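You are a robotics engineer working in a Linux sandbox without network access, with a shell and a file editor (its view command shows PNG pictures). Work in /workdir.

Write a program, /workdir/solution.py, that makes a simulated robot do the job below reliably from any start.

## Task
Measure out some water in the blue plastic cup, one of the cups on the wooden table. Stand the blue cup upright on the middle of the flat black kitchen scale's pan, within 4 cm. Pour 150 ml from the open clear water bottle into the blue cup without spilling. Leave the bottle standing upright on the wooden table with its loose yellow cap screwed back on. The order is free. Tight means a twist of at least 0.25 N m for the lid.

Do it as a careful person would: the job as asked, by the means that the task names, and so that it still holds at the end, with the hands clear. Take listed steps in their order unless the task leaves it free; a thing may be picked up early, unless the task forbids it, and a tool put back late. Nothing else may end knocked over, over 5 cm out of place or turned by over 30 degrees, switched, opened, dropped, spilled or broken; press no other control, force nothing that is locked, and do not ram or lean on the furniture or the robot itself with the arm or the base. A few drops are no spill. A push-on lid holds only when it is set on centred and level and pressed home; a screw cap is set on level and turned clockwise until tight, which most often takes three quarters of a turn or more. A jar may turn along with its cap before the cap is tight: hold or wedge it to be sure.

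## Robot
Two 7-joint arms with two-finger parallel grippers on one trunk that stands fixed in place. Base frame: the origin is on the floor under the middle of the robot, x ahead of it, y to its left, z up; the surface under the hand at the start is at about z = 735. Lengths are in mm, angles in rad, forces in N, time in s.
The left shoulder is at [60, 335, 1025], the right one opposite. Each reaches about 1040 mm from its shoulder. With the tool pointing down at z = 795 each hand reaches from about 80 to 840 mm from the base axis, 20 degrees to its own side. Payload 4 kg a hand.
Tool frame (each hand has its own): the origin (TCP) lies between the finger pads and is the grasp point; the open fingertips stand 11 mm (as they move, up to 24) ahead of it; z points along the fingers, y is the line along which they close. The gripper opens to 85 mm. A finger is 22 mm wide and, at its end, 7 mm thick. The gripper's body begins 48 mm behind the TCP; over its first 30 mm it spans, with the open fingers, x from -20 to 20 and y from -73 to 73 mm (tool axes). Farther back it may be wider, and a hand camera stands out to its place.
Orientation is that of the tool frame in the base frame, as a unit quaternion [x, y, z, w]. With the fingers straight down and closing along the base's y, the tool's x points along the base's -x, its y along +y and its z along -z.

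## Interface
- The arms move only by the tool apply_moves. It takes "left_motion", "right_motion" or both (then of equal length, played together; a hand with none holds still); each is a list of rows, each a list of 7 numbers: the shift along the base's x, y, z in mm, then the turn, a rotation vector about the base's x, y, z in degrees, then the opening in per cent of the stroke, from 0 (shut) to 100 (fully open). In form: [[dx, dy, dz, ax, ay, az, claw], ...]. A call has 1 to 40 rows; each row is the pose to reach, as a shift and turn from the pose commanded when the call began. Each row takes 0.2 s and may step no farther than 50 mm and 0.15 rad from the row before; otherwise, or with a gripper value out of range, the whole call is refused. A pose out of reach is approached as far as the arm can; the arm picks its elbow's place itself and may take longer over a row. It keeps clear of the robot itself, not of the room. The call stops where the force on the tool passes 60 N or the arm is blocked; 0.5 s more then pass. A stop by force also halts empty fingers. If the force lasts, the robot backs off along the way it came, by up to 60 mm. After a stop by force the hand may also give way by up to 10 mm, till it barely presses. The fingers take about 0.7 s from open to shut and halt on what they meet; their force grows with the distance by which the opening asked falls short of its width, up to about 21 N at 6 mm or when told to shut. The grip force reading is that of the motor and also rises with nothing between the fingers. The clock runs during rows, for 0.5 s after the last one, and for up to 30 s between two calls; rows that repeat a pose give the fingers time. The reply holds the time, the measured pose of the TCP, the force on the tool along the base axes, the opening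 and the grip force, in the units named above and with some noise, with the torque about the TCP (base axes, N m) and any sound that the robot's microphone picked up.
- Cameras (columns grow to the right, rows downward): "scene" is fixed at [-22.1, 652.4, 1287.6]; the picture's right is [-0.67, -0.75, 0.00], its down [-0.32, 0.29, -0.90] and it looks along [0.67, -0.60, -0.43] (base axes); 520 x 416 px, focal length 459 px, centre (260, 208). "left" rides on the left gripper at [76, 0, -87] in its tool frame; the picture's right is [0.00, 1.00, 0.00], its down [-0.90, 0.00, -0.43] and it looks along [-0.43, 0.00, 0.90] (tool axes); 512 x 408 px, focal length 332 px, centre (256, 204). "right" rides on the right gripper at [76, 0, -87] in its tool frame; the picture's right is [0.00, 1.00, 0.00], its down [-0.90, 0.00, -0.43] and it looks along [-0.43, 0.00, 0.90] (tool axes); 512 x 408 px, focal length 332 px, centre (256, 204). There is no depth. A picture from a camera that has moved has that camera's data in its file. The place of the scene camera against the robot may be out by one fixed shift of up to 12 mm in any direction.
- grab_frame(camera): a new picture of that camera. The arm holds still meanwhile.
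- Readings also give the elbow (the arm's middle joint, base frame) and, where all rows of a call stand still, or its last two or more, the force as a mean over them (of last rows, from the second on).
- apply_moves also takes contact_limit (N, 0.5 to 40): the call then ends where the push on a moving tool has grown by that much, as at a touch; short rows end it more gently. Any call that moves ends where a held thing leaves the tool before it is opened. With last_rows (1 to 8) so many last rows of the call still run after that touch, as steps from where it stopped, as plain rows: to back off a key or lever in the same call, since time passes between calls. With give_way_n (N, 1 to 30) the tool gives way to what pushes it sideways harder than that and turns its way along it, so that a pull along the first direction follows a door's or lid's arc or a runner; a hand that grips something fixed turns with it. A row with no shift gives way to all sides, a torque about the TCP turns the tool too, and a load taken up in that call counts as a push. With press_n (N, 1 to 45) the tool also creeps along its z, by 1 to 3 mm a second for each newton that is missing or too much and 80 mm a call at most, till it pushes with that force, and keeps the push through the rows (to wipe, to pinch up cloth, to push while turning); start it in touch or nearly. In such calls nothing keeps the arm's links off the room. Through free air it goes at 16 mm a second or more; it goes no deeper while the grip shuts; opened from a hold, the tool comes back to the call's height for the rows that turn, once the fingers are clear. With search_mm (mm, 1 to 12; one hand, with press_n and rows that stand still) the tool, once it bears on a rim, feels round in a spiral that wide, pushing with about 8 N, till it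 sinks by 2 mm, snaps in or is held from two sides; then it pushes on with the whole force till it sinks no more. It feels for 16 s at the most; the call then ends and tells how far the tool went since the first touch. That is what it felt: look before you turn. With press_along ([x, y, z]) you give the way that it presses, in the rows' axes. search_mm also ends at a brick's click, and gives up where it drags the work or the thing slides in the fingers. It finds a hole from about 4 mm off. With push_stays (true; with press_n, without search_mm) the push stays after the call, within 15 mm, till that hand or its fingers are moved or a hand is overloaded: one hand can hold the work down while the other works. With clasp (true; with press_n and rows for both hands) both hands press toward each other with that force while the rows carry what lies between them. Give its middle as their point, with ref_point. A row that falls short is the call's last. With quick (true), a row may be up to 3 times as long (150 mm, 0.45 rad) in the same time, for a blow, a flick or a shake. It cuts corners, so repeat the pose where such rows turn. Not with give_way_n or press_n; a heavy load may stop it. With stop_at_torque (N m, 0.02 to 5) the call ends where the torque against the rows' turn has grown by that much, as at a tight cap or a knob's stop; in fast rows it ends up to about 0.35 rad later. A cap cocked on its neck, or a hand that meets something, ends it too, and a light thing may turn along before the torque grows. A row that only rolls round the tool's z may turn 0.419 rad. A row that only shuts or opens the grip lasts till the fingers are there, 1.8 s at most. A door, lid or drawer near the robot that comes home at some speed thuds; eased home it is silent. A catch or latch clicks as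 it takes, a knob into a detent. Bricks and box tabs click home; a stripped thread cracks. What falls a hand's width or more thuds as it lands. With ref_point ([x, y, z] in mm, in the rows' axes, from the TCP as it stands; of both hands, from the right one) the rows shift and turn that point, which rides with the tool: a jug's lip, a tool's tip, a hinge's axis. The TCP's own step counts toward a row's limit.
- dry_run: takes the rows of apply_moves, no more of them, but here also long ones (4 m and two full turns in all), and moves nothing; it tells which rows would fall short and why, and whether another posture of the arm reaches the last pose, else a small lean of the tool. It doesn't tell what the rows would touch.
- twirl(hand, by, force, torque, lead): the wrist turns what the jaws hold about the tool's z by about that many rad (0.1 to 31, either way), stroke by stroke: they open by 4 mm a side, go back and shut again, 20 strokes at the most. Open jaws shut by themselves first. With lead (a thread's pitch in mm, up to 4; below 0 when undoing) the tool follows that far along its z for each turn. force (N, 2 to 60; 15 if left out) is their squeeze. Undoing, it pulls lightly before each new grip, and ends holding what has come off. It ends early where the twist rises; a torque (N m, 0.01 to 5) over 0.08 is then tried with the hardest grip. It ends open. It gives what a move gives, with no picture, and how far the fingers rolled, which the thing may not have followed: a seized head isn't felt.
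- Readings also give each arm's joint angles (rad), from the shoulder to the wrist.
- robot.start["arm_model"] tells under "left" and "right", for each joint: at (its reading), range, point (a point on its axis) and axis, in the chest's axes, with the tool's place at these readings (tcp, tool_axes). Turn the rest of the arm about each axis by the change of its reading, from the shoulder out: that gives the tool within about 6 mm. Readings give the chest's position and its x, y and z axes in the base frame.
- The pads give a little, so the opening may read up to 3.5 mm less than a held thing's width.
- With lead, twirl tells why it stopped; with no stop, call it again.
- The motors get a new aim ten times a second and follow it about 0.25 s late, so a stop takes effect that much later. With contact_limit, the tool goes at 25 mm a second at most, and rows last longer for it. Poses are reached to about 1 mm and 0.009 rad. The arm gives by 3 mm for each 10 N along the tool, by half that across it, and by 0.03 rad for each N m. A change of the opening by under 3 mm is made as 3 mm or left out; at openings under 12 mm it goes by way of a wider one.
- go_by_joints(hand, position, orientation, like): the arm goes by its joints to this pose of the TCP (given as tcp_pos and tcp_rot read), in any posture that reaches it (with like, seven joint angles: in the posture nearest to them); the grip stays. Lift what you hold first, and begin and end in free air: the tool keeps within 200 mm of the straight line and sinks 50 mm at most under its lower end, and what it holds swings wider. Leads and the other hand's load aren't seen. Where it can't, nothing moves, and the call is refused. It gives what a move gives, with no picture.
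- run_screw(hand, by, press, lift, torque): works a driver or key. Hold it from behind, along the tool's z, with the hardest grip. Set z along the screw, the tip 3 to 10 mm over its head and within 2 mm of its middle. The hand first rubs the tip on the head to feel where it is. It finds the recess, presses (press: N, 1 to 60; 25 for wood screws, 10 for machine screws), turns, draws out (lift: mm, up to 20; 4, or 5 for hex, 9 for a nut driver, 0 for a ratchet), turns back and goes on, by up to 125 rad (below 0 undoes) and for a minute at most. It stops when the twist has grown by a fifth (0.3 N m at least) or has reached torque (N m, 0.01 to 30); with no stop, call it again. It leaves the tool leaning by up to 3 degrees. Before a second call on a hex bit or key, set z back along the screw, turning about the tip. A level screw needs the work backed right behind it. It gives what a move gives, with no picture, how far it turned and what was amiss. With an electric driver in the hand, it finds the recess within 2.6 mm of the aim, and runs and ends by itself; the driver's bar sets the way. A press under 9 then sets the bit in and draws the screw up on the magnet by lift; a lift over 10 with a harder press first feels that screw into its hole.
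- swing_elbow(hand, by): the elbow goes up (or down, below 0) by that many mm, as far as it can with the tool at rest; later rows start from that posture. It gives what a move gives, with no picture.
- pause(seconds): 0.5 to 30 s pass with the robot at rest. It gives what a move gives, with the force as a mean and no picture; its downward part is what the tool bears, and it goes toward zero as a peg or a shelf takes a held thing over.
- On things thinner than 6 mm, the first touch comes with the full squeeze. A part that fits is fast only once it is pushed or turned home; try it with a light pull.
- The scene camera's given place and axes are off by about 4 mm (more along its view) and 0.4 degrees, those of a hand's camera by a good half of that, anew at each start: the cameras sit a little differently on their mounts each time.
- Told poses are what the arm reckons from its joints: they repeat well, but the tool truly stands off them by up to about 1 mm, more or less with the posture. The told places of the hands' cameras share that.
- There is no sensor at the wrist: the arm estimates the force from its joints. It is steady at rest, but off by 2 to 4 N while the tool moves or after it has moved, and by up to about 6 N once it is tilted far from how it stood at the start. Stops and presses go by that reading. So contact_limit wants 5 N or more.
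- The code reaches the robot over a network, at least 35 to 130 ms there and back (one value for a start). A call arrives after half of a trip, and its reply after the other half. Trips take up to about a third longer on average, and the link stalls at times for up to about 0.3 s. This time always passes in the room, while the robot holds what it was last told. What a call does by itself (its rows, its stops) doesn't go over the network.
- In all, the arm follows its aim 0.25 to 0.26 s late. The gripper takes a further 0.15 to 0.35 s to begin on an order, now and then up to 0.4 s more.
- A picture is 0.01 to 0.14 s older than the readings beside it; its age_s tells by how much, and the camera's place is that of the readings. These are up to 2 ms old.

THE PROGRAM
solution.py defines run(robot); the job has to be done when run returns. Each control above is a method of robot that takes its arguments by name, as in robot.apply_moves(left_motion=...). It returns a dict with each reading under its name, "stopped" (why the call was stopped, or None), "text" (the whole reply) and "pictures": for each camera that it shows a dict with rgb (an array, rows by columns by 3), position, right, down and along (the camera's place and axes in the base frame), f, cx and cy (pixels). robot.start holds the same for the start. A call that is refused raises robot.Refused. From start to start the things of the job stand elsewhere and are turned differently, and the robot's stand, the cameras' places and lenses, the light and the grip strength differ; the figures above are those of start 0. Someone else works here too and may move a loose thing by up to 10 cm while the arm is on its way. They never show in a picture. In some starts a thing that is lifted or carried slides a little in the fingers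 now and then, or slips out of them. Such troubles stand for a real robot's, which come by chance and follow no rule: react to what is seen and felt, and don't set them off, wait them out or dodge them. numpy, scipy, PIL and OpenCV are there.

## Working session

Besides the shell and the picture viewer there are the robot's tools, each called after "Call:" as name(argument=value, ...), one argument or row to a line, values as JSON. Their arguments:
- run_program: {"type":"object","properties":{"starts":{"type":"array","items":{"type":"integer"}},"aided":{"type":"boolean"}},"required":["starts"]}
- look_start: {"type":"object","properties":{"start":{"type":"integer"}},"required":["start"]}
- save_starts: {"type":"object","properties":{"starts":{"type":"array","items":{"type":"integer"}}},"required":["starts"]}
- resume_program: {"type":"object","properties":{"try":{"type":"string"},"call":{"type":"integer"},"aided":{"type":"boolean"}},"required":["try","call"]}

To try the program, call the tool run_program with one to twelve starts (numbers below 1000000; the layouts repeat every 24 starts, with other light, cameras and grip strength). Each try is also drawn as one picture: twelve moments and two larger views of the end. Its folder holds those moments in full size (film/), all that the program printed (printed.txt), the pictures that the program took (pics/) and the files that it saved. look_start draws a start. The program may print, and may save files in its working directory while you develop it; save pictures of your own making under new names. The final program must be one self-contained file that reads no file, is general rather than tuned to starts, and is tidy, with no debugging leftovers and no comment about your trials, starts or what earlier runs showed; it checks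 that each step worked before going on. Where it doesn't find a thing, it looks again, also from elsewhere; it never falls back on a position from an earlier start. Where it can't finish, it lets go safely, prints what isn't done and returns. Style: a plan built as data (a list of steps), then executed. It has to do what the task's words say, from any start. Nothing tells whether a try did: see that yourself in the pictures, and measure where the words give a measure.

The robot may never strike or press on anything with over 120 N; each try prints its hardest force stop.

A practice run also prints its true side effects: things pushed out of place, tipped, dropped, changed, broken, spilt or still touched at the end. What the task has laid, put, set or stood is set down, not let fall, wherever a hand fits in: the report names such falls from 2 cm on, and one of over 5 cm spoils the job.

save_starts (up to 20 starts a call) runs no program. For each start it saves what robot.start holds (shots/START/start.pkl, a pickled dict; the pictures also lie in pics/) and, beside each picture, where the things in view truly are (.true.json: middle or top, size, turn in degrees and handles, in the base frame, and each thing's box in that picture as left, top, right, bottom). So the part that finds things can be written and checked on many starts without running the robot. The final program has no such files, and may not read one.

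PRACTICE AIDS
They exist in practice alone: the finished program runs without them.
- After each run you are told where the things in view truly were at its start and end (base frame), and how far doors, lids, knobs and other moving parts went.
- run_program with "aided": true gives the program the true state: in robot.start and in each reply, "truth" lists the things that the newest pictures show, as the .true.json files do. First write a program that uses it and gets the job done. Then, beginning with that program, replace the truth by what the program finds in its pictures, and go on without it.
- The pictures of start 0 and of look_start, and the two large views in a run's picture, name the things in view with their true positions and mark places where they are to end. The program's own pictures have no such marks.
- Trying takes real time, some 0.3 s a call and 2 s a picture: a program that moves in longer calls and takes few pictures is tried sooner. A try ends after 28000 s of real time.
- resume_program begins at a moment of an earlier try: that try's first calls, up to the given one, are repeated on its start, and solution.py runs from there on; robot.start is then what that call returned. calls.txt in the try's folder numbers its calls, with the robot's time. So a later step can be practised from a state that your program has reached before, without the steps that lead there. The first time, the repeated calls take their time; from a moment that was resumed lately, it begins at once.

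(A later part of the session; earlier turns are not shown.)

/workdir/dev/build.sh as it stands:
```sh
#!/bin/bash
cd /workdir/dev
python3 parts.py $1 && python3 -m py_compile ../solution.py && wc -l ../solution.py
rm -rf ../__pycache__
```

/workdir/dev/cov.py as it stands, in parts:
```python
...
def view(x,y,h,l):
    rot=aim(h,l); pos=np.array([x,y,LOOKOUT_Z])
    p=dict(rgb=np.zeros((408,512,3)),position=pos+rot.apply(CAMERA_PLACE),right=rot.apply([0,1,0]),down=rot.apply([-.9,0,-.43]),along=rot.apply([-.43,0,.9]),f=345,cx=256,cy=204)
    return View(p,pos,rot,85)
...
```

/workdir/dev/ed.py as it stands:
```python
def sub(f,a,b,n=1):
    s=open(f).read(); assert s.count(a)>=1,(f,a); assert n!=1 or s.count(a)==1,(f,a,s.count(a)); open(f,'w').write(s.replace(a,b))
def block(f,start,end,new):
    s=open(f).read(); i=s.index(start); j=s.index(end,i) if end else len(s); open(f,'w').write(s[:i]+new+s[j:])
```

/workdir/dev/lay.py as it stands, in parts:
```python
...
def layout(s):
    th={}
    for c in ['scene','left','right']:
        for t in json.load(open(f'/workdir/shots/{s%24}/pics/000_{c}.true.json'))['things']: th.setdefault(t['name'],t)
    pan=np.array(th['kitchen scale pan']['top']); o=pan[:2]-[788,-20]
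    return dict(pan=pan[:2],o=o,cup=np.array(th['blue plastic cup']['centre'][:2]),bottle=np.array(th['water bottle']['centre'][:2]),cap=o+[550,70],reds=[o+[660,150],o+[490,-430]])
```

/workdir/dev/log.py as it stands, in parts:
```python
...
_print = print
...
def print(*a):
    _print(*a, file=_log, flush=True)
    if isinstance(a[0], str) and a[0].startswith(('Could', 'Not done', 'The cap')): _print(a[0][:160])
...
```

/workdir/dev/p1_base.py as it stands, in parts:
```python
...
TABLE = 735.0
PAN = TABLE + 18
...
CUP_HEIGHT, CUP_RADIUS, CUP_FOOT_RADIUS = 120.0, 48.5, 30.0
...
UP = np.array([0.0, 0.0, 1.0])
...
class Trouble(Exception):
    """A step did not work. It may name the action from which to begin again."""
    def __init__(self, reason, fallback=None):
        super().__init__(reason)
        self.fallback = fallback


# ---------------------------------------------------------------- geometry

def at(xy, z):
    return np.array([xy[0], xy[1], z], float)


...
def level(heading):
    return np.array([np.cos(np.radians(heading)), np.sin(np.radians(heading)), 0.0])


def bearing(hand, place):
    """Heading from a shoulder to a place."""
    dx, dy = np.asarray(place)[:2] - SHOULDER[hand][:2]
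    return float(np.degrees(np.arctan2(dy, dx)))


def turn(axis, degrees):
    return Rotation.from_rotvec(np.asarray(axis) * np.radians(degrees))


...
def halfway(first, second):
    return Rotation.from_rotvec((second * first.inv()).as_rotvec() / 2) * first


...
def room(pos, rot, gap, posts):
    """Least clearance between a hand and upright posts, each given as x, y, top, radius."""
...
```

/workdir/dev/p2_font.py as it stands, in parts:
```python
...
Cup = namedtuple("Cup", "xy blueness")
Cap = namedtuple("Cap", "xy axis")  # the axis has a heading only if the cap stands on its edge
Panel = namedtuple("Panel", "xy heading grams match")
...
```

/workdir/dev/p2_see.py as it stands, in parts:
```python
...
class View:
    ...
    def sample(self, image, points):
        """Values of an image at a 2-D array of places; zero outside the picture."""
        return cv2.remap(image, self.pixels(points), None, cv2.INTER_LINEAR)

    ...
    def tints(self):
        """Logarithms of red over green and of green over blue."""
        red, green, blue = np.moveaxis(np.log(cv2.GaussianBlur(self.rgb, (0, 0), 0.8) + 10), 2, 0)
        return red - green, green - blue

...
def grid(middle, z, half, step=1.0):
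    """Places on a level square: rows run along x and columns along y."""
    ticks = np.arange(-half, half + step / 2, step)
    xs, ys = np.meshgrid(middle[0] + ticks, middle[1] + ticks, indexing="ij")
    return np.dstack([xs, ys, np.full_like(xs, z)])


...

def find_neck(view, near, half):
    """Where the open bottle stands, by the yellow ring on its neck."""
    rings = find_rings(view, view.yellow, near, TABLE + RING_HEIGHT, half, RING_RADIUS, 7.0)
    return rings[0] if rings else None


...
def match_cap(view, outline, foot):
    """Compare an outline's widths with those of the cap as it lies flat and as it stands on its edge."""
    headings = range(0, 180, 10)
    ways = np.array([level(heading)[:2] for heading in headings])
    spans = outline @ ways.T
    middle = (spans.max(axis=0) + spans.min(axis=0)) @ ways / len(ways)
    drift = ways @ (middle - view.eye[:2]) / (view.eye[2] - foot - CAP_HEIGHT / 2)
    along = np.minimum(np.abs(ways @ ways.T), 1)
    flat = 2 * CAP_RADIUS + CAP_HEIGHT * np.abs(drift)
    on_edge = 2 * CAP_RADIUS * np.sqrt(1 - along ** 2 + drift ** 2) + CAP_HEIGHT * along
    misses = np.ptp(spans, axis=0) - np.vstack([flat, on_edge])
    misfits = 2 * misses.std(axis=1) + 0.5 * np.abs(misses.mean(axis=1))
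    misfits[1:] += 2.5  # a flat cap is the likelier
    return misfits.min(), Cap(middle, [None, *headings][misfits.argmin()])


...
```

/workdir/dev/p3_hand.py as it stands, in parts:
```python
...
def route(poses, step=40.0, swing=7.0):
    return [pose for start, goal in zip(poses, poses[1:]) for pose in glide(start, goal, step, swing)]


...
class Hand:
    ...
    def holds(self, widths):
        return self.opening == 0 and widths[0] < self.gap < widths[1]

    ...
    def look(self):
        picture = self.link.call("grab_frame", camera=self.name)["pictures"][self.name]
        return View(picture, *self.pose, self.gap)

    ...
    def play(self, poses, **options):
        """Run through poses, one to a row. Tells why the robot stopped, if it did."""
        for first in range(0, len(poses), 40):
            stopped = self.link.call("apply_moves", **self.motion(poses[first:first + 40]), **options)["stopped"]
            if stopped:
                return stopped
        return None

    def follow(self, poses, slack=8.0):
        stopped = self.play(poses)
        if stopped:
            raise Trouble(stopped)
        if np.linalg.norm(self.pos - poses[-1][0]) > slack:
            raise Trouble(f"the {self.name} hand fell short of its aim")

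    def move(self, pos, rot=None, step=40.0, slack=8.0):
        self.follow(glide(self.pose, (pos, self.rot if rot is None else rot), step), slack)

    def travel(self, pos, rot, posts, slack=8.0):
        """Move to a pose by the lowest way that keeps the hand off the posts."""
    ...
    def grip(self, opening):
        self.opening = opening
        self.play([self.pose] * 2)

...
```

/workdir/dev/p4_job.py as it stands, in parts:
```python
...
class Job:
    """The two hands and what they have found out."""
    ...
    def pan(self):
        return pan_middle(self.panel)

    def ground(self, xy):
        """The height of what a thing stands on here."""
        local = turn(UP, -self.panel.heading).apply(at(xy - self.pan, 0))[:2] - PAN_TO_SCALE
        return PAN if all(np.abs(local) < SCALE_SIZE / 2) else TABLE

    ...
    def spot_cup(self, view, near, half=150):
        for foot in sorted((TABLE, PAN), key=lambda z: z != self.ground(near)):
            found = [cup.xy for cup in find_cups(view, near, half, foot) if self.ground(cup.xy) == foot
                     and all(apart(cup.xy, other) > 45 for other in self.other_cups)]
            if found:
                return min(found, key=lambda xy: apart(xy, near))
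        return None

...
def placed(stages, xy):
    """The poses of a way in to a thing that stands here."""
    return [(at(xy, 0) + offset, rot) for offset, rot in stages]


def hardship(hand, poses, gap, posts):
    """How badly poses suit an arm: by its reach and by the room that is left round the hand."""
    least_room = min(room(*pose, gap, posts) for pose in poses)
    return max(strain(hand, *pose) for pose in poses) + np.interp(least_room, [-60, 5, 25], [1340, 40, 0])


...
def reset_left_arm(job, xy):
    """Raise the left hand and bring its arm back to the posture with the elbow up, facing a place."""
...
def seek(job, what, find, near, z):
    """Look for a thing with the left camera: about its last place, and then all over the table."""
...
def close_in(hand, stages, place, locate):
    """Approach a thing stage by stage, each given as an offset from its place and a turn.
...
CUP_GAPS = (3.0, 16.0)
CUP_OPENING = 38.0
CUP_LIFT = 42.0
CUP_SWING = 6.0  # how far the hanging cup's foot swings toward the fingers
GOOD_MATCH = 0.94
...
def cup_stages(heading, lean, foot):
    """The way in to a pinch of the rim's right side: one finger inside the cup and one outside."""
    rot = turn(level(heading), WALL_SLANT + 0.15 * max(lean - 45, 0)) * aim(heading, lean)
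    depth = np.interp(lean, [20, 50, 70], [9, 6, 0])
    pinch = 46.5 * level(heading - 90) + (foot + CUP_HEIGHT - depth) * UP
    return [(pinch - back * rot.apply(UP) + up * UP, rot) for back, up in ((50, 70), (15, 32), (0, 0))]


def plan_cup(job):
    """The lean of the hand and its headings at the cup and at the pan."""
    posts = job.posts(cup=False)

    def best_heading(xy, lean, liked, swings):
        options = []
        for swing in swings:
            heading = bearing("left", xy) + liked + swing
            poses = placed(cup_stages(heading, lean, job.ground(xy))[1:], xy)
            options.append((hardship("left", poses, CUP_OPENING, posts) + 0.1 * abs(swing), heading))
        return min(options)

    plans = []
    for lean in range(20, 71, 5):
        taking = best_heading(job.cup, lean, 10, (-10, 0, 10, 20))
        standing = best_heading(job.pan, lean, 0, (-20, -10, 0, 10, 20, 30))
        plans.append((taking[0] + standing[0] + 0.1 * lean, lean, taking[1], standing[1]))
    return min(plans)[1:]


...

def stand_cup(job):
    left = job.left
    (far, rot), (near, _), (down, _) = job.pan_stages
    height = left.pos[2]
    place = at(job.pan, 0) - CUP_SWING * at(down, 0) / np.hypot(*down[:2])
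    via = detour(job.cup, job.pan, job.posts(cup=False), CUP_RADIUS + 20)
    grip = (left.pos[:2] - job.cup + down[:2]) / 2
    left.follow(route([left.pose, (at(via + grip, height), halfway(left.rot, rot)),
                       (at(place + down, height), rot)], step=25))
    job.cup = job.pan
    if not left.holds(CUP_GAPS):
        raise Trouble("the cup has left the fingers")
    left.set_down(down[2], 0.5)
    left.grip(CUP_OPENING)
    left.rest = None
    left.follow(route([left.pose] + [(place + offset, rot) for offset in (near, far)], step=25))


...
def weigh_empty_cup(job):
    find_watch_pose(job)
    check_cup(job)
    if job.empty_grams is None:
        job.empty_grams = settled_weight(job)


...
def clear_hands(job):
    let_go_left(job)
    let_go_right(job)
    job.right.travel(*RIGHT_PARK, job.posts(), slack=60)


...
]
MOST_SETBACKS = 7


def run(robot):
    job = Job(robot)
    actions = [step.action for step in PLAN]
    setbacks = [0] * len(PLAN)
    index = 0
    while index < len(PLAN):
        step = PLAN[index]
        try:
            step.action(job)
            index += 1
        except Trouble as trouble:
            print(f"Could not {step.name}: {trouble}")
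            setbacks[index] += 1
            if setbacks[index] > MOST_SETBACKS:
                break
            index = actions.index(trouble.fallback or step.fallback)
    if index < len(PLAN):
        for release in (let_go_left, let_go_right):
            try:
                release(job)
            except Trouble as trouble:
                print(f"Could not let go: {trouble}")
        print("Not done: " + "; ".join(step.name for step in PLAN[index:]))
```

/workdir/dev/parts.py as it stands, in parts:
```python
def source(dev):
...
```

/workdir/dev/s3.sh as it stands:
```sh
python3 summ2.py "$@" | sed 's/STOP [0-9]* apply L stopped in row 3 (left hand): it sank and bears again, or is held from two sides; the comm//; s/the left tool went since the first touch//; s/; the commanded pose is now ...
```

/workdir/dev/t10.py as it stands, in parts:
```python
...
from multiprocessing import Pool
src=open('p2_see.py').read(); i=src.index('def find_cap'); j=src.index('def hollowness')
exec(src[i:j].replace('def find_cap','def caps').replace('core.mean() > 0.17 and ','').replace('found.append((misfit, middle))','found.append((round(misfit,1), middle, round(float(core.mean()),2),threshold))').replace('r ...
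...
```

```bash
cd /workdir/dev; cp p1_wip.txt p1_base.py; cp p2_wip.txt p2_see.py; cat > edit1.py <<'EOF'
from ed import *
sub('p2_font.py','Cap = namedtuple("Cap", "xy axis")  # the axis has a heading only if the cap stands on its edge','Round = namedtuple("Round", "xy axis")  # a round thing; its axis has a heading only if it lies on its side')
sub('p2_see.py','Cap(middle, [None','Round(middle, [None')
block('p2_see.py','def find_fallen_cup','def find_neck','''def find_fallen_cup(view, near, half):
    """The blue cup as it lies on its side, with the heading of its wider end."""
    places = grid(near, TABLE + LYING_HEIGHT, half + 80, 2.0)
    blue = view.sample(view.tints[1], places) < -0.3
    mask = cv2.morphologyEx(blue.astype(np.uint8), cv2.MORPH_OPEN, np.ones((3, 3)))
    for outline in cv2.findContours(mask, cv2.RETR_EXTERNAL, cv2.CHAIN_APPROX_NONE)[0]:
        hull = cv2.convexHull(outline)
        if cv2.contourArea(outline) < max(1500, 0.85 * cv2.contourArea(hull)):
            continue
        points = places[cv2.fillConvexPoly(np.zeros_like(mask), hull, 1) > 0][:, :2]
        middle = points.mean(axis=0)
        spreads, axes = np.linalg.eigh(np.cov(points.T))
        axis = -axes[:, 1] * np.sign(np.mean(((points - middle) @ axes[:, 1]) ** 3))
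        if np.abs(np.sqrt(spreads) - LYING_SPREADS).max() < 4:
            return Round(middle - 3 * axis, np.degrees(np.arctan2(axis[1], axis[0])))
    return None


''')
sub('p1_base.py','LYING_HEIGHT, LYING_TILT = 39.0, 81.0','LYING_HEIGHT, LYING_TILT, LYING_SPREADS = 39.0, 81.0, (23.0, 35.0)')
block('p4_job.py','def plan_cup(job):','def stand_cup(job):','''def fallen_cup_stages(cup, heading, lean):
    """The same way in, turned along with a cup that lies on its side."""
    fall = turn(level(cup.axis + 90), LYING_TILT)
    return [((TABLE + LYING_HEIGHT) * UP + fall.apply(offset), fall * rot)
            for offset, rot in cup_stages(heading, lean, -CUP_HEIGHT / 2)]


def cup_heading(job, xy, lean, swings, liked=0):
    """The left hand's best heading for a cup that stands here, after its hardship."""
    options = []
    for swing in swings:
        heading = bearing("left", xy) + liked + swing
        poses = placed(cup_stages(heading, lean, job.ground(xy))[1:], xy)
        options.append((hardship("left", poses, CUP_OPENING, job.posts(cup=False)) + 0.1 * abs(swing), heading))
    return min(options)


def plan_cup(job):
    """The ways in to the cup where it stands and where it is to stand. They share the hand's lean."""
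    plans = []
    for lean in CUP_LEANS:
        taking = cup_heading(job, job.cup, lean, range(-10, 21, 10), liked=10)
        standing = cup_heading(job, job.pan, lean, PAN_SWINGS)
        plans.append((taking[0] + standing[0] + 0.1 * lean, lean, taking[1], standing[1]))
    _, lean, heading, pan_heading = min(plans)
    return cup_stages(heading, lean, job.ground(job.cup)), cup_stages(pan_heading, lean, PAN)


def plan_fallen_cup(job, cup):
    """The ways in to the cup where it lies and where it is to stand."""
    posts = job.posts(cup=False) + [(*cup.xy, TABLE, 1000)]
    plans = []
    for lean in CUP_LEANS:
        cost, pan_heading = cup_heading(job, job.pan, lean, PAN_SWINGS)
        pan_stages = cup_stages(pan_heading, lean, PAN)
        for heading in range(0, 360, 10):
            stages = fallen_cup_stages(cup, heading, lean)
            twist = np.degrees((pan_stages[0][1] * stages[0][1].inv()).magnitude())
            plans.append((cost + hardship("left", placed(stages, cup.xy), CUP_OPENING, posts) + 0.3 * twist,
                          stages, pan_stages))
    plans.sort(key=lambda plan: plan[0])
    for _, stages, pan_stages in plans[:40:4]:
        if job.left.reaches(placed(stages, cup.xy) + placed(pan_stages[:1], job.pan)):
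            return stages, pan_stages
    raise Trouble("the blue cup has fallen where the hand cannot get at its rim")


def lift_standing_cup(job):
    left = job.left
    for _ in range(4):
        stages, job.pan_stages = plan_cup(job)
        left.opening = CUP_OPENING
        left.travel(*placed(stages, job.cup)[0], job.posts(), slack=40)
        job.cup, arrived = close_in(left, stages, job.cup, lambda near: job.spot_cup(left.look(), near))
        if arrived:
            break
    else:
        raise Trouble("the blue cup does not stay in one place")
    left.grip(0)
    left.rest = left.pose
    if left.holds(CUP_GAPS):
        left.move(at(left.pos, job.pan_stages[-1][0][2] + CUP_LIFT - (PAN - TABLE)), step=15)


def lift_fallen_cup(job):
    """Pinch the rim of the cup as it lies, and swing it upright high over the pan."""
    left = job.left
    cup = seek(job, "fallen cup", find_fallen_cup, job.cup, TABLE + LYING_HEIGHT)
    stages, job.pan_stages = plan_fallen_cup(job, cup)
    left.opening = CUP_OPENING
    left.travel(*placed(stages, cup.xy)[0], job.posts())
    left.follow(route(placed(stages, cup.xy), step=15))
    left.grip(0)
    left.rest = left.pose
    if left.holds(CUP_GAPS):
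        pos, rot = placed(job.pan_stages, job.pan)[-1]
        left.follow(route([left.pose, (at(left.pos, RIGHTING_Z), left.rot), (at(pos, RIGHTING_Z), rot),
                           (pos + CUP_LIFT / 2 * UP, rot)], step=25))
        job.cup = job.pan


def take_cup(job):
    def find(view, near, half):
        xy = job.spot_cup(view, near, half)
        return find_fallen_cup(view, near, half) if xy is None else Round(xy, None)

    clear_hands(job)
    reset_left_arm(job, job.cup)
    job.cup, axis = seek(job, "blue cup", find, job.cup, TABLE + CUP_HEIGHT)
    if axis is None:
        lift_standing_cup(job)
    else:
        lift_fallen_cup(job)
    if not job.left.holds(CUP_GAPS):
        raise Trouble("the fingers do not hold the cup")


''')
sub('p4_job.py','''CUP_LIFT = 42.0
''','''CUP_LEANS, PAN_SWINGS = range(20, 71, 5), range(-20, 31, 10)
CUP_LIFT = 42.0
RIGHTING_Z = TABLE + 270
''')
sub('p4_job.py','''    left.follow(route([left.pose, (at(via + grip, height), halfway(left.rot, rot)),
                       (at(place + down, height), rot)], step=25))
    job.cup = job.pan
    if not''','''    try:
        left.follow(route([left.pose, (at(via + grip, height), halfway(left.rot, rot)),
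                           (at(place + down, height), rot)], step=25))
    finally:
        job.cup = left.pos[:2] - down[:2]
    if not''')
EOF
python3 edit1.py; grep -n "Cap(" p*.py
cat > x10.py <<'EOF'
def run(robot):
    job=Job(robot)
    t=[x for x in robot.r.grab_frame(camera='left')['truth']]
    L=LAY
    job.other_cups=[np.array(x,float) for x in L['reds']]; job.panel=Panel(np.array(L['pan'],float)-[104,0],0.0,165,0.96)
    job.bottle=np.array(L['bottle'],float); job.cap=np.array(L['cap'],float); job.cup=np.array(L['near'],float)
    for k in range(4):
        try:
            take_cup(job); stand_cup(job); weigh_empty_cup(job); _print('ok',job.cup-job.pan,job.empty_grams); return
        except Trouble as e:
            print('Could not',e); _print(e)
EOF
cat > mk10.py <<'EOF'
import sys,parts
from lay import layout
L=layout(int(sys.argv[1]))
LAY=dict(pan=L['pan'].tolist(),reds=[r.tolist() for r in L['reds']],cap=L['cap'].tolist(),bottle=L['bottle'].tolist(),near=[float(sys.argv[2]),float(sys.argv[3])])
open('/workdir/solution.py','w').write(parts.source(False)+f'\nLAY={LAY}\n'+open('x10.py').read()+open('log.py').read())
EOF
python3 mk10.py 0 830 130; cat > t19.py <<'EOF'
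from tv import *
exec(open('p3_hand.py').read()+open('p4_job.py').read())
class J(Job):
    def __init__(s,L):
        s.other_cups=L['reds']; s.panel=Panel(L['pan']-[104,0],0.0,0,1); s.bottle=L['bottle']; s.cup=None
        class H:
            def reaches(s,p): return True
        s.left=H()
for st,xy in ((0,(842,171)),(1,(909,91)),(19,(722,89))):
  job=J(layout(st))
  for h in range(0,360,30):
    cup=Round(np.array(xy,float),h); t=time.time()
    a,b=plan_fallen_cup(job,cup); P=placed(a,cup.xy); posts = job.posts(cup=False) + [(*cup.xy, TABLE, 1000)]
    print(st,h,'hard',round(hardship('left',P,38,posts)),'room',round(min(room(*p,38,posts) for p in P)),'twist',round(np.degrees((b[0][1]*a[0][1].inv()).magnitude())),'z',P[-1][1].apply(UP)*10,'x',P[-1][1].apply([10,0,0]),P[-1][0],round(time.time()-t,1))
EOF
python3 t19.py
```

```text
0 0 hard 1000 room 38 twist 81 z [-7.  -0.5 -7.1] x [ 6.7 -3.8 -6.4] [891.4 127.3 797.9] 0.2
0 30 hard 617 room 47 twist 81 z [ 2.  -8.7 -4.5] x [9.6 0.9 2.5] [895.4 183.4 826.5] 0.2
0 60 hard 0 room 31 twist 81 z [ 5.2 -8.3 -1.9] x [8.3 4.4 3.3] [866.5 213.5 828.8] 0.2
0 90 hard 0 room 26 twist 82 z [ 7.2 -6.8 -1.2] x [6.7 6.5 3.6] [833.9 216.7 827.6] 0.2
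0 120 hard 0 room 30 twist 106 z [ 7.9 -4.  -4.6] x [ 4.1  9.1 -0.9] [833.3 217.9 825.4] 0.2
0 150 hard 17 room 17 twist 177 z [ 4.3 -5.5 -7.2] x [-6.5  3.6 -6.7] [818.5 237.5 774.3] 0.2
0 180 hard 360 room -11 twist 118 z [ 3.1 -6.6 -6.8] x [-9.4 -1.  -3.2] [779.5 206.6 753.6] 0.2
0 210 hard 368 room -8 twist 153 z [ 5.9  7.8 -2. ] x [-6.7  6.1  4.3] [812.2 135.5 825.1] 0.2
0 240 hard 580 room -22 twist 106 z [ 1.7  1.1 -9.8] x [-6.8 -7.  -2. ] [772.1 142.9 783.4] 0.2
0 270 hard 360 room -11 twist 84 z [ 6.2  4.7 -6.3] x [ 2.3 -8.8 -4.2] [806.4 111.5 753.2] 0.2
0 300 hard 644 room 4 twist 81 z [ 2.5  3.7 -8.9] x [ 3.9 -8.9 -2.6] [835.   95.7 767.7] 0.2
0 330 hard 1000 room 28 twist 81 z [-4.8  4.5 -7.5] x [ 5.8 -4.8 -6.6] [864.1 104.6 782.3] 0.2
1 0 hard 1000 room 41 twist 81 z [-4.3 -3.  -8.5] x [ 8.5 -4.4 -2.8] [960.2  50.7 805.6] 0.2
1 30 hard 871 room 47 twist 82 z [ 2.  -8.7 -4.5] x [9.6 0.9 2.5] [962.4 103.4 826.5] 0.2
1 60 hard 0 room 30 twist 81 z [ 6.6 -7.4 -1.4] x [7.3 5.7 3.8] [935.  136.  829.3] 0.2
1 90 hard 0 room 26 twist 81 z [ 5.3 -8.4 -1.2] x [7.8 4.2 4.6] [893.1 135.5 825.3] 0.2
1 120 hard 0 room 25 twist 88 z [ 8.8 -4.7 -1.2] x [4.6 7.6 4.6] [873.  121.6 825.3] 0.2
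1 150 hard 0 room 29 twist 157 z [ 7.1 -2.9 -6.4] x [-2.6  7.4 -6.2] [887.8 149.7 805.1] 0.1
1 180 hard 29 room 13 twist 151 z [ 2.7 -2.6 -9.3] x [-9.4  1.4 -3.1] [850.  136.8 775.2] 0.1
1 210 hard 293 room 6 twist 143 z [ 2.   1.8 -9.6] x [-9.5 -2.1 -2.4] [837.2 102.4 791.1] 0.1
1 240 hard 39 room 6 twist 103 z [ 6.4  3.9 -6.6] x [-2.4 -7.2 -6.5] [843.7  65.4 766.6] 0.1
1 270 hard 409 room -11 twist 83 z [ 6.7  2.2 -7.1] x [ 0.4 -9.6 -2.7] [873.4  27.1 753.9] 0.2
1 300 hard 1000 room 28 twist 86 z [-1.9  6.3 -7.5] x [ 2.7 -7.  -6.6] [894.9  22.4 782.3] 0.1
1 330 hard 1000 room 27 twist 81 z [-3.1  3.2 -9. ] x [ 6.7 -5.9 -4.4] [933.2  23.3 782.7] 0.2
19 0 hard 717 room 50 twist 83 z [-2.2 -6.6 -7.1] x [ 9.  -4.2  1.1] [775.7  59.1 818.6] 0.2
19 30 hard 2 room 47 twist 81 z [ 2.  -8.7 -4.5] x [9.6 0.9 2.5] [775.4 101.4 826.5] 0.1
19 60 hard 0 room 34 twist 81 z [ 2.  -9.4 -2.6] x [9.7 1.4 2.2] [744.5 128.  828.2] 0.1
19 90 hard 0 room 34 twist 83 z [ 3.7 -8.9 -2.6] x [9.1 3.  2.8] [713.9 132.2 827.2] 0.2
19 120 hard 2 room 24 twist 136 z [ 4.4 -7.3 -5.3] x [ 2.3  6.6 -7.2] [733.5 149.6 804.9] 0.2
19 150 hard 238 room -5 twist 157 z [ 2.8 -7.1 -6.5] x [-8.   1.9 -5.6] [693.2 152.1 759.4] 0.2
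19 180 hard 460 room -16 twist 150 z [ 4.2  7.7 -4.8] x [-8.3  5.4  1.5] [672.5 104.9 826.1] 0.2
19 210 hard 360 room -11 twist 179 z [ 4.2  7.3 -5.4] x [-9.1  3.6 -2.2] [670.9  86.4 822. ] 0.2
19 240 hard 506 room -16 twist 128 z [ 1.3  5.  -8.5] x [-7.3 -5.3 -4.3] [658.7  66.8 798.2] 0.2
19 270 hard 51 room 5 twist 88 z [ 4.   4.4 -8.1] x [ 0.3 -8.8 -4.7] [678.3  31.7 767. ] 0.2
19 300 hard 401 room 4 twist 81 z [ 2.5  3.7 -8.9] x [ 3.9 -8.9 -2.6] [715.   13.7 767.7] 0.2
19 330 hard 870 room 27 twist 81 z [-1.1  1.7 -9.8] x [ 7.  -6.8 -2. ] [750.1  19.1 783.4] 0.2
```

Call:
resume_program(
  try="032_start0",
  call=32,
  aided=true,
)

```text
start 0: the program ran to its end; ended at 103 s after 39 calls; force stops 2, the hardest at 60 N; side effects: cup tipped; picture: runs/034_start0/film.png
truly, at the start (base frame, mm): blue plastic cup middle [861.0, 275.0, 795.0], turned 162.0 degrees; kitchen scale pan top [838.0, -20.0, 753.0], turned -90.0 degrees; water bottle middle [523.0, 6.0, 841.0], turned -110.0 degrees; wooden table extension top [764.0, -160.0, 735.0], turned -90.0 degrees; round file middle [484.0, -214.0, 747.0], turned -78.0 degrees; angle bracket middle [500.0, 110.0, 750.0], turned -65.0 degrees; lid middle [600.0, 70.0, 741.0], turned -90.0 degrees
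truly, at the end (base frame, mm): blue plastic cup middle [842.0, 171.0, 774.0], turned 171.0 degrees; kitchen scale pan top [838.0, -20.0, 753.0], turned -90.0 degrees; water bottle middle [523.0, 6.0, 841.0], turned -110.0 degrees; wooden table extension top [764.0, -160.0, 735.0], turned -90.0 degrees; cup marked SPARE middle [710.0, 150.0, 795.0], turned -90.0 degrees; drive cabinet middle [757.0, 563.0, 905.0], turned -73.0 degrees; lid middle [600.0, 70.0, 741.0], turned -90.0 degrees; cup marked SCREWS middle [540.0, -430.0, 795.0], turned -90.0 degrees; kitchen scale middle [820.0, -20.0, 744.0], turned -90.0 degrees; angle bracket middle [500.0, 110.0, 750.0], turned -65.0 degrees; enable button middle [555.0, 574.0, 853.0], slid to -0.0 (shut 0.0, open 4.0); kitchen scale tare button middle [734.0, -75.0, 754.0], slid to -0.0 (shut 0.0, open 2.0); round file middle [484.0, -214.0, 747.0], turned -78.0 degrees; cabinet mains switch middle [560.0, 573.0, 762.0], turned to 10.0 degrees (shut -10.0, open 10.0); circuit board middle [710.0, -350.0, 741.0], turned -90.0 degrees
truly, parts that move: kitchen scale tare button slides from 0 (shut) to 2 (open) mm: -0 at the start, -0 to -0 on the way, -0 at the end; enable button slides from 0 (shut) to 4 (open) mm: -0 at the start, -0 to -0 on the way, -0 at the end; cabinet mains switch turns from -10 (shut) to 10 (open) degrees: 10 at the start, 10 to 10 on the way, 10 at the end
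Could not
stopped in row 10 (left hand): the arm was blocked; the commanded pose is now the measured one
Could not
stopped in row 10 (left hand): the force on the tool passed its limit at 60 N (the readings are from after the stop); the commanded pose is now the measured one
Could not
stopped in row 10 (left hand): the arm was blocked; the commanded pose is now the measured one
Could not
stopped in row 10 (left hand): the force on the tool passed its limit at 60 N (the readings are from after the stop); the commanded pose is now the measured one
```

```bash
cd /workdir/runs/034_start0; cut -c1-260 log.txt | head -30
```

```text
1 apply R 1  t 58.9 [510.0, -334.8, 1124.6] gap 85.3 F [0.0, -1.1, -0.9] q [-1.3  0.5 -1.5  1.6  0.2  1.1  0.7] e [  94 -510 1404]  
2 go_by L 0  t 60.4 [731.3, 156.3, 1125.5] gap 85.3 F [-1.1, -0.3, 0.7] q [ 0.3  0.4  0.1  1.3 -0.1  0.7  0.1] e [ 235  278 1404]  
3 apply L 1  t 61.2 [732.5, 155.8, 1124.1] gap 85.3 F [-1.9, 0.4, 1.1] q [ 0.3  0.4  0.1  1.3 -0.1  0.7  0.1] e [ 236  277 1403]  
4 look left  [blue  [842.0, 171.0, 774.0] 81] [kitch [838.0, -20.0, 753.0] None] [water [523.0, 6.0, 841.0] 0] [lid [600.0, 70.0, 741.0] 0]
5 apply L 2  t 62.6 [723.3, 191.0, 1125.1] gap 85.3 F [-2.2, 0.1, 0.5] q [ 0.3  0.4  0.1  1.3 -0.1  0.7  0.1] e [ 224  287 1410]  
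6 look left 
7 dry every row is in reach
8 apply L 15  t 65.8 [773.7, 251.7, 976.8] gap 38.5 F [-5.3, 1.7, 0.5] q [-0.6  0.9 -0.7  1.4 -0.9  0.5  1.1] e [ 330  523 1284] stopped in row 10 (left hand): the arm was blocked; the commanded pose is now the measured {'the left wrist leant on something, up 
Could not stopped in row 10 (left hand): the arm was blocked; the commanded pose is now the measured one
9 apply L 4  t 67.4 [750.9, 280.7, 1026.2] gap 38.5 F [-5.4, 1.7, 0.3] q [-0.7  0.8 -0.7  1.5 -0.9  0.6  1. ] e [ 292  520 1320]  {'the left wrist leant on something, up to 11 N': '', 'stops so far': 1}
10 apply R 1  t 68.2 [509.7, -335.5, 1124.7] gap 85.3 F [0.0, -0.3, 0.2] q [-1.3  0.5 -1.5  1.6  0.2  1.1  0.7] e [  93 -510 1404]  {'stops so far': 1}
11 apply L 10  t 71.0 [750.3, 280.1, 1125.8] gap 85.3 F [-1.1, 1.2, 1.3] q [ 0.1  0.4  0.1  1.3 -0.1  0.7  0.1] e [ 241  313 1404]  {'stops so far': 1}
12 go_by L 0  t 72.9 [744.3, 187.2, 1125.0] gap 85.3 F [-2.5, 1.8, 0.4] q [ 0.3  0.5  0.1  1.2 -0.1  0.8  0.1] e [ 244  288 1401]  {'stops so far': 1}
13 apply L 1  t 74.5 [743.9, 185.6, 1124.8] gap 85.3 F [-2.1, 1.9, 0.6] q [ 0.3  0.5  0.1  1.2 -0.1  0.7  0.1] e [ 243  286 1401]  {'stops so far': 1}
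14 look left 
15 apply L 1  t 75.9 [723.6, 189.5, 1124.5] gap 85.3 F [-1.8, 1.6, 2.2] q [ 0.3  0.4  0.1  1.3 -0.1  0.7  0.1] e [ 224  292 1410]  {'stops so far': 1}
16 look left 
17 dry every row is in reach
18 apply L 15  t 79.0 [771.8, 259.2, 969.5] gap 38.2 F [-3.1, -1.8, 2.4] q [-0.6  0.9 -0.7  1.4 -0.8  0.5  1. ] e [ 328  518 1289] stopped in row 10 (left hand): the force on the tool passed its limit at 60 N (the reading {'the left wrist leant on something, u
Could not stopped in row 10 (left hand): the force on the tool passed its limit at 60 N (the readings are from after the stop); the commanded pose is now the measured one
19 apply L 5  t 80.6 [748.5, 285.8, 1026.1] gap 38.2 F [-3.9, 2.0, 0.6] q [-0.6  0.8 -0.6  1.5 -0.8  0.6  0.9] e [ 288  510 1329]  {'the left wrist leant on something, up to 6 N': '', 'stops so far': '2, the hardest at 60 N'}
20 apply R 1  t 81.4 [509.8, -334.8, 1125.0] gap 85.3 F [0.9, -0.8, 1.1] q [-1.3  0.5 -1.5  1.6  0.2  1.1  0.7] e [  94 -510 1404]  {'stops so far': '2, the hardest at 60 N'}
21 apply L 9  t 84.1 [748.1, 285.5, 1125.1] gap 85.3 F [-1.0, 2.1, 1.3] q [ 0.1  0.4  0.1  1.3 -0.1  0.7  0.1] e [ 239  317 1406]  {'stops so far': '2, the hardest at 60 N'}
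22 go_by L 0  t 85.3 [744.8, 185.8, 1125.2] gap 85.3 F [-1.2, 2.1, 1.4] q [ 0.3  0.5  0.1  1.2 -0.1  0.7  0.1] e [ 243  285 1401]  {'stops so far': '2, the hardest at 60 N'}
23 apply L 1  t 86.1 [744.7, 185.5, 1125.1] gap 85.3 F [-1.4, 2.1, 1.7] q [ 0.3  0.5  0.1  1.2 -0.1  0.7  0.1] e [ 243  286 1401]  {'stops so far': '2, the hardest at 60 N'}
24 look left 
25 apply L 1  t 88.2 [723.1, 189.1, 1125.2] gap 85.3 F [-1.4, 0.8, 0.3] q [ 0.3  0.4  0.1  1.3 -0.1  0.7  0.1] e [ 225  290 1410]  {'stops so far': '2, the hardest at 60 N'}
26 look left 
27 dry every row is in reach
28 apply L 15  t 91.2 [771.4, 258.8, 969.8] gap 38.2 F [-4.6, 1.6, 0.0] q [-0.6  0.9 -0.7  1.4 -0.8  0.5  1. ] e [ 327  519 1289] stopped in row 10 (left hand): the arm was blocked; the commanded pose is now the measured {'the left wrist leant on something, up
```

View /workdir/runs/034_start0/film.png

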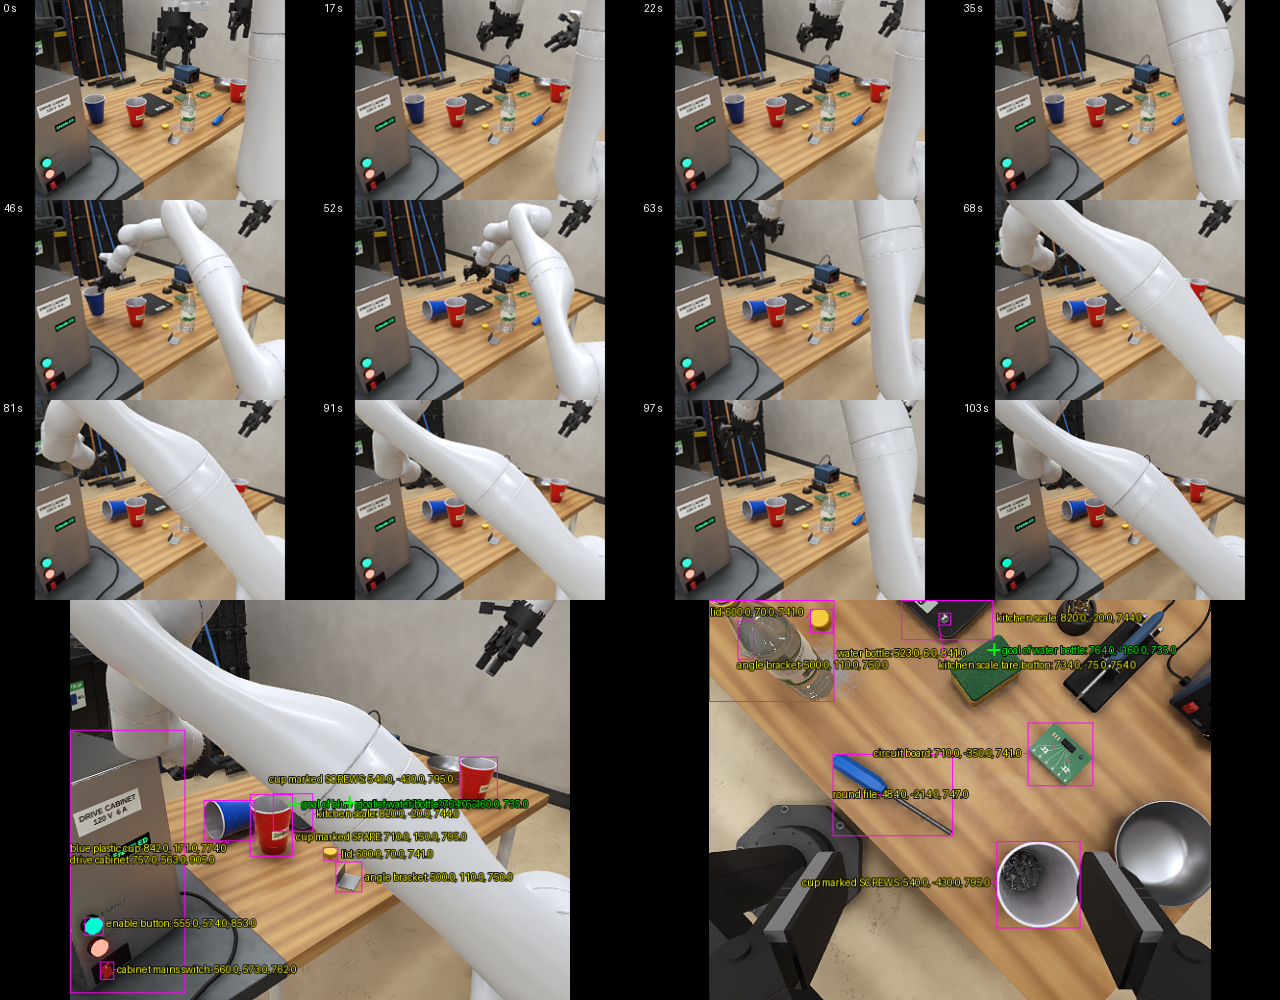

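```bash
cd /workdir/dev; cp p4_job.py p4_fallen.txt; cp p2_see.py p2_fallen.txt
cp p1_v4.txt p1_base.py; cp p2_v4.txt p2_see.py; cp p4_v4.txt p4_job.py
cat > edit2.py <<'EOF'
from ed import *
sub('p2_font.py','Round = namedtuple("Round", "xy axis")  # a round thing; its axis has a heading only if it lies on its side','Cap = namedtuple("Cap", "xy axis")  # the axis has a heading only if the cap stands on its edge')
EOF
python3 edit2.py; ./build.sh; cmp ../solution.py final_v4.txt && echo same
grep -ho "stopped in row [0-9]* ([a-z ]*): [a-z A-Z0-9]*" ../runs/0*/log.txt ../runs/0*/printed.txt | sed 's/row [0-9]*/row/; s/[0-9][0-9]*/N/g; s/(left hand)//; s/(right hand)//' | cut -c1-75 | sort | uniq -c | sort -rn | head -20; grep -l "was blocked\|passed its limit" ../runs/0*/log.txt
```

```text
1445 ../solution.py
same
    179 stopped in row : the force on the tool changed by as much as was asked
     27 stopped in row : the held thing left the tool
     16 stopped in row : it sank and bears again
      6 stopped in row : the force on the tool passed its limit at N N 
      6 stopped in row : the arm was blocked
../runs/034_start0/log.txt
```

```bash
cd /workdir/dev; cat > edit3.py <<'EOF'
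from ed import *
sub('p1_base.py','''        self.fallback = fallback

''','''        self.fallback = fallback


class Knock(Trouble):
    """An arm has run into something."""

''')
sub('p3_hand.py','''        if stopped:
            raise Trouble(stopped)
''','''        if stopped:
            raise Knock(stopped) if re.search("blocked|passed its limit", stopped) else Trouble(stopped)
''')
sub('p4_job.py','''MOST_SETBACKS = 7
''','''MOST_SETBACKS = 7  # to a step
KNOCK_SETBACKS = 4
''')
sub('p4_job.py','''            setbacks[index] += 1
''','''            setbacks[index] += KNOCK_SETBACKS if isinstance(trouble, Knock) else 1
''')
sub('p4_job.py','''    left.follow(route([left.pose, (at(via + grip, height), halfway(left.rot, rot)),
                       (at(place + down, height), rot)], step=25))
    job.cup = job.pan
    if not''','''    try:
        left.follow(route([left.pose, (at(via + grip, height), halfway(left.rot, rot)),
                           (at(place + down, height), rot)], step=25))
    finally:
        job.cup = left.pos[:2] - down[:2]
    if not''')
EOF
python3 edit3.py; ./build.sh; diff final_v4.txt ../solution.py; cat > u.sh <<'EOF'
#!/bin/bash
cd /workdir/runs
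for d in $(ls -d $1_start* | sort -V); do echo "$d: $(cut -c1-150 $d/printed.txt | tr '\n' '|')"; done
EOF
grep -n -B3 -A3 "^# -----" ../solution.py | grep -c '^[0-9]*-$'; awk 'BEGIN{n=0} /^$/{n++; next} {if(n>2) print NR": "n" blank lines"; n=0}' ../solution.py; awk 'length>120{print FILENAME": "FNR": "length}' p1_base.py p2_see.py p3_hand.py p4_job.py
```

```text
1452 ../solution.py
57a58,61
> class Knock(Trouble):
>     """An arm has run into something."""
> 
> 
536c540
<             raise Trouble(stopped)
---
>             raise Knock(stopped) if re.search("blocked|passed its limit", stopped) else Trouble(stopped)
855,857c859,863
<     left.follow(route([left.pose, (at(via + grip, height), halfway(left.rot, rot)),
<                        (at(place + down, height), rot)], step=25))
<     job.cup = job.pan
---
>     try:
>         left.follow(route([left.pose, (at(via + grip, height), halfway(left.rot, rot)),
>                            (at(place + down, height), rot)], step=25))
>     finally:
>         job.cup = left.pos[:2] - down[:2]
1420c1426,1427
< MOST_SETBACKS = 7
---
> MOST_SETBACKS = 7  # to a step
> KNOCK_SETBACKS = 4
1435c1442
<             setbacks[index] += 1
---
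>             setbacks[index] += KNOCK_SETBACKS if isinstance(trouble, Knock) else 1
36
455: 3 blank lines
```

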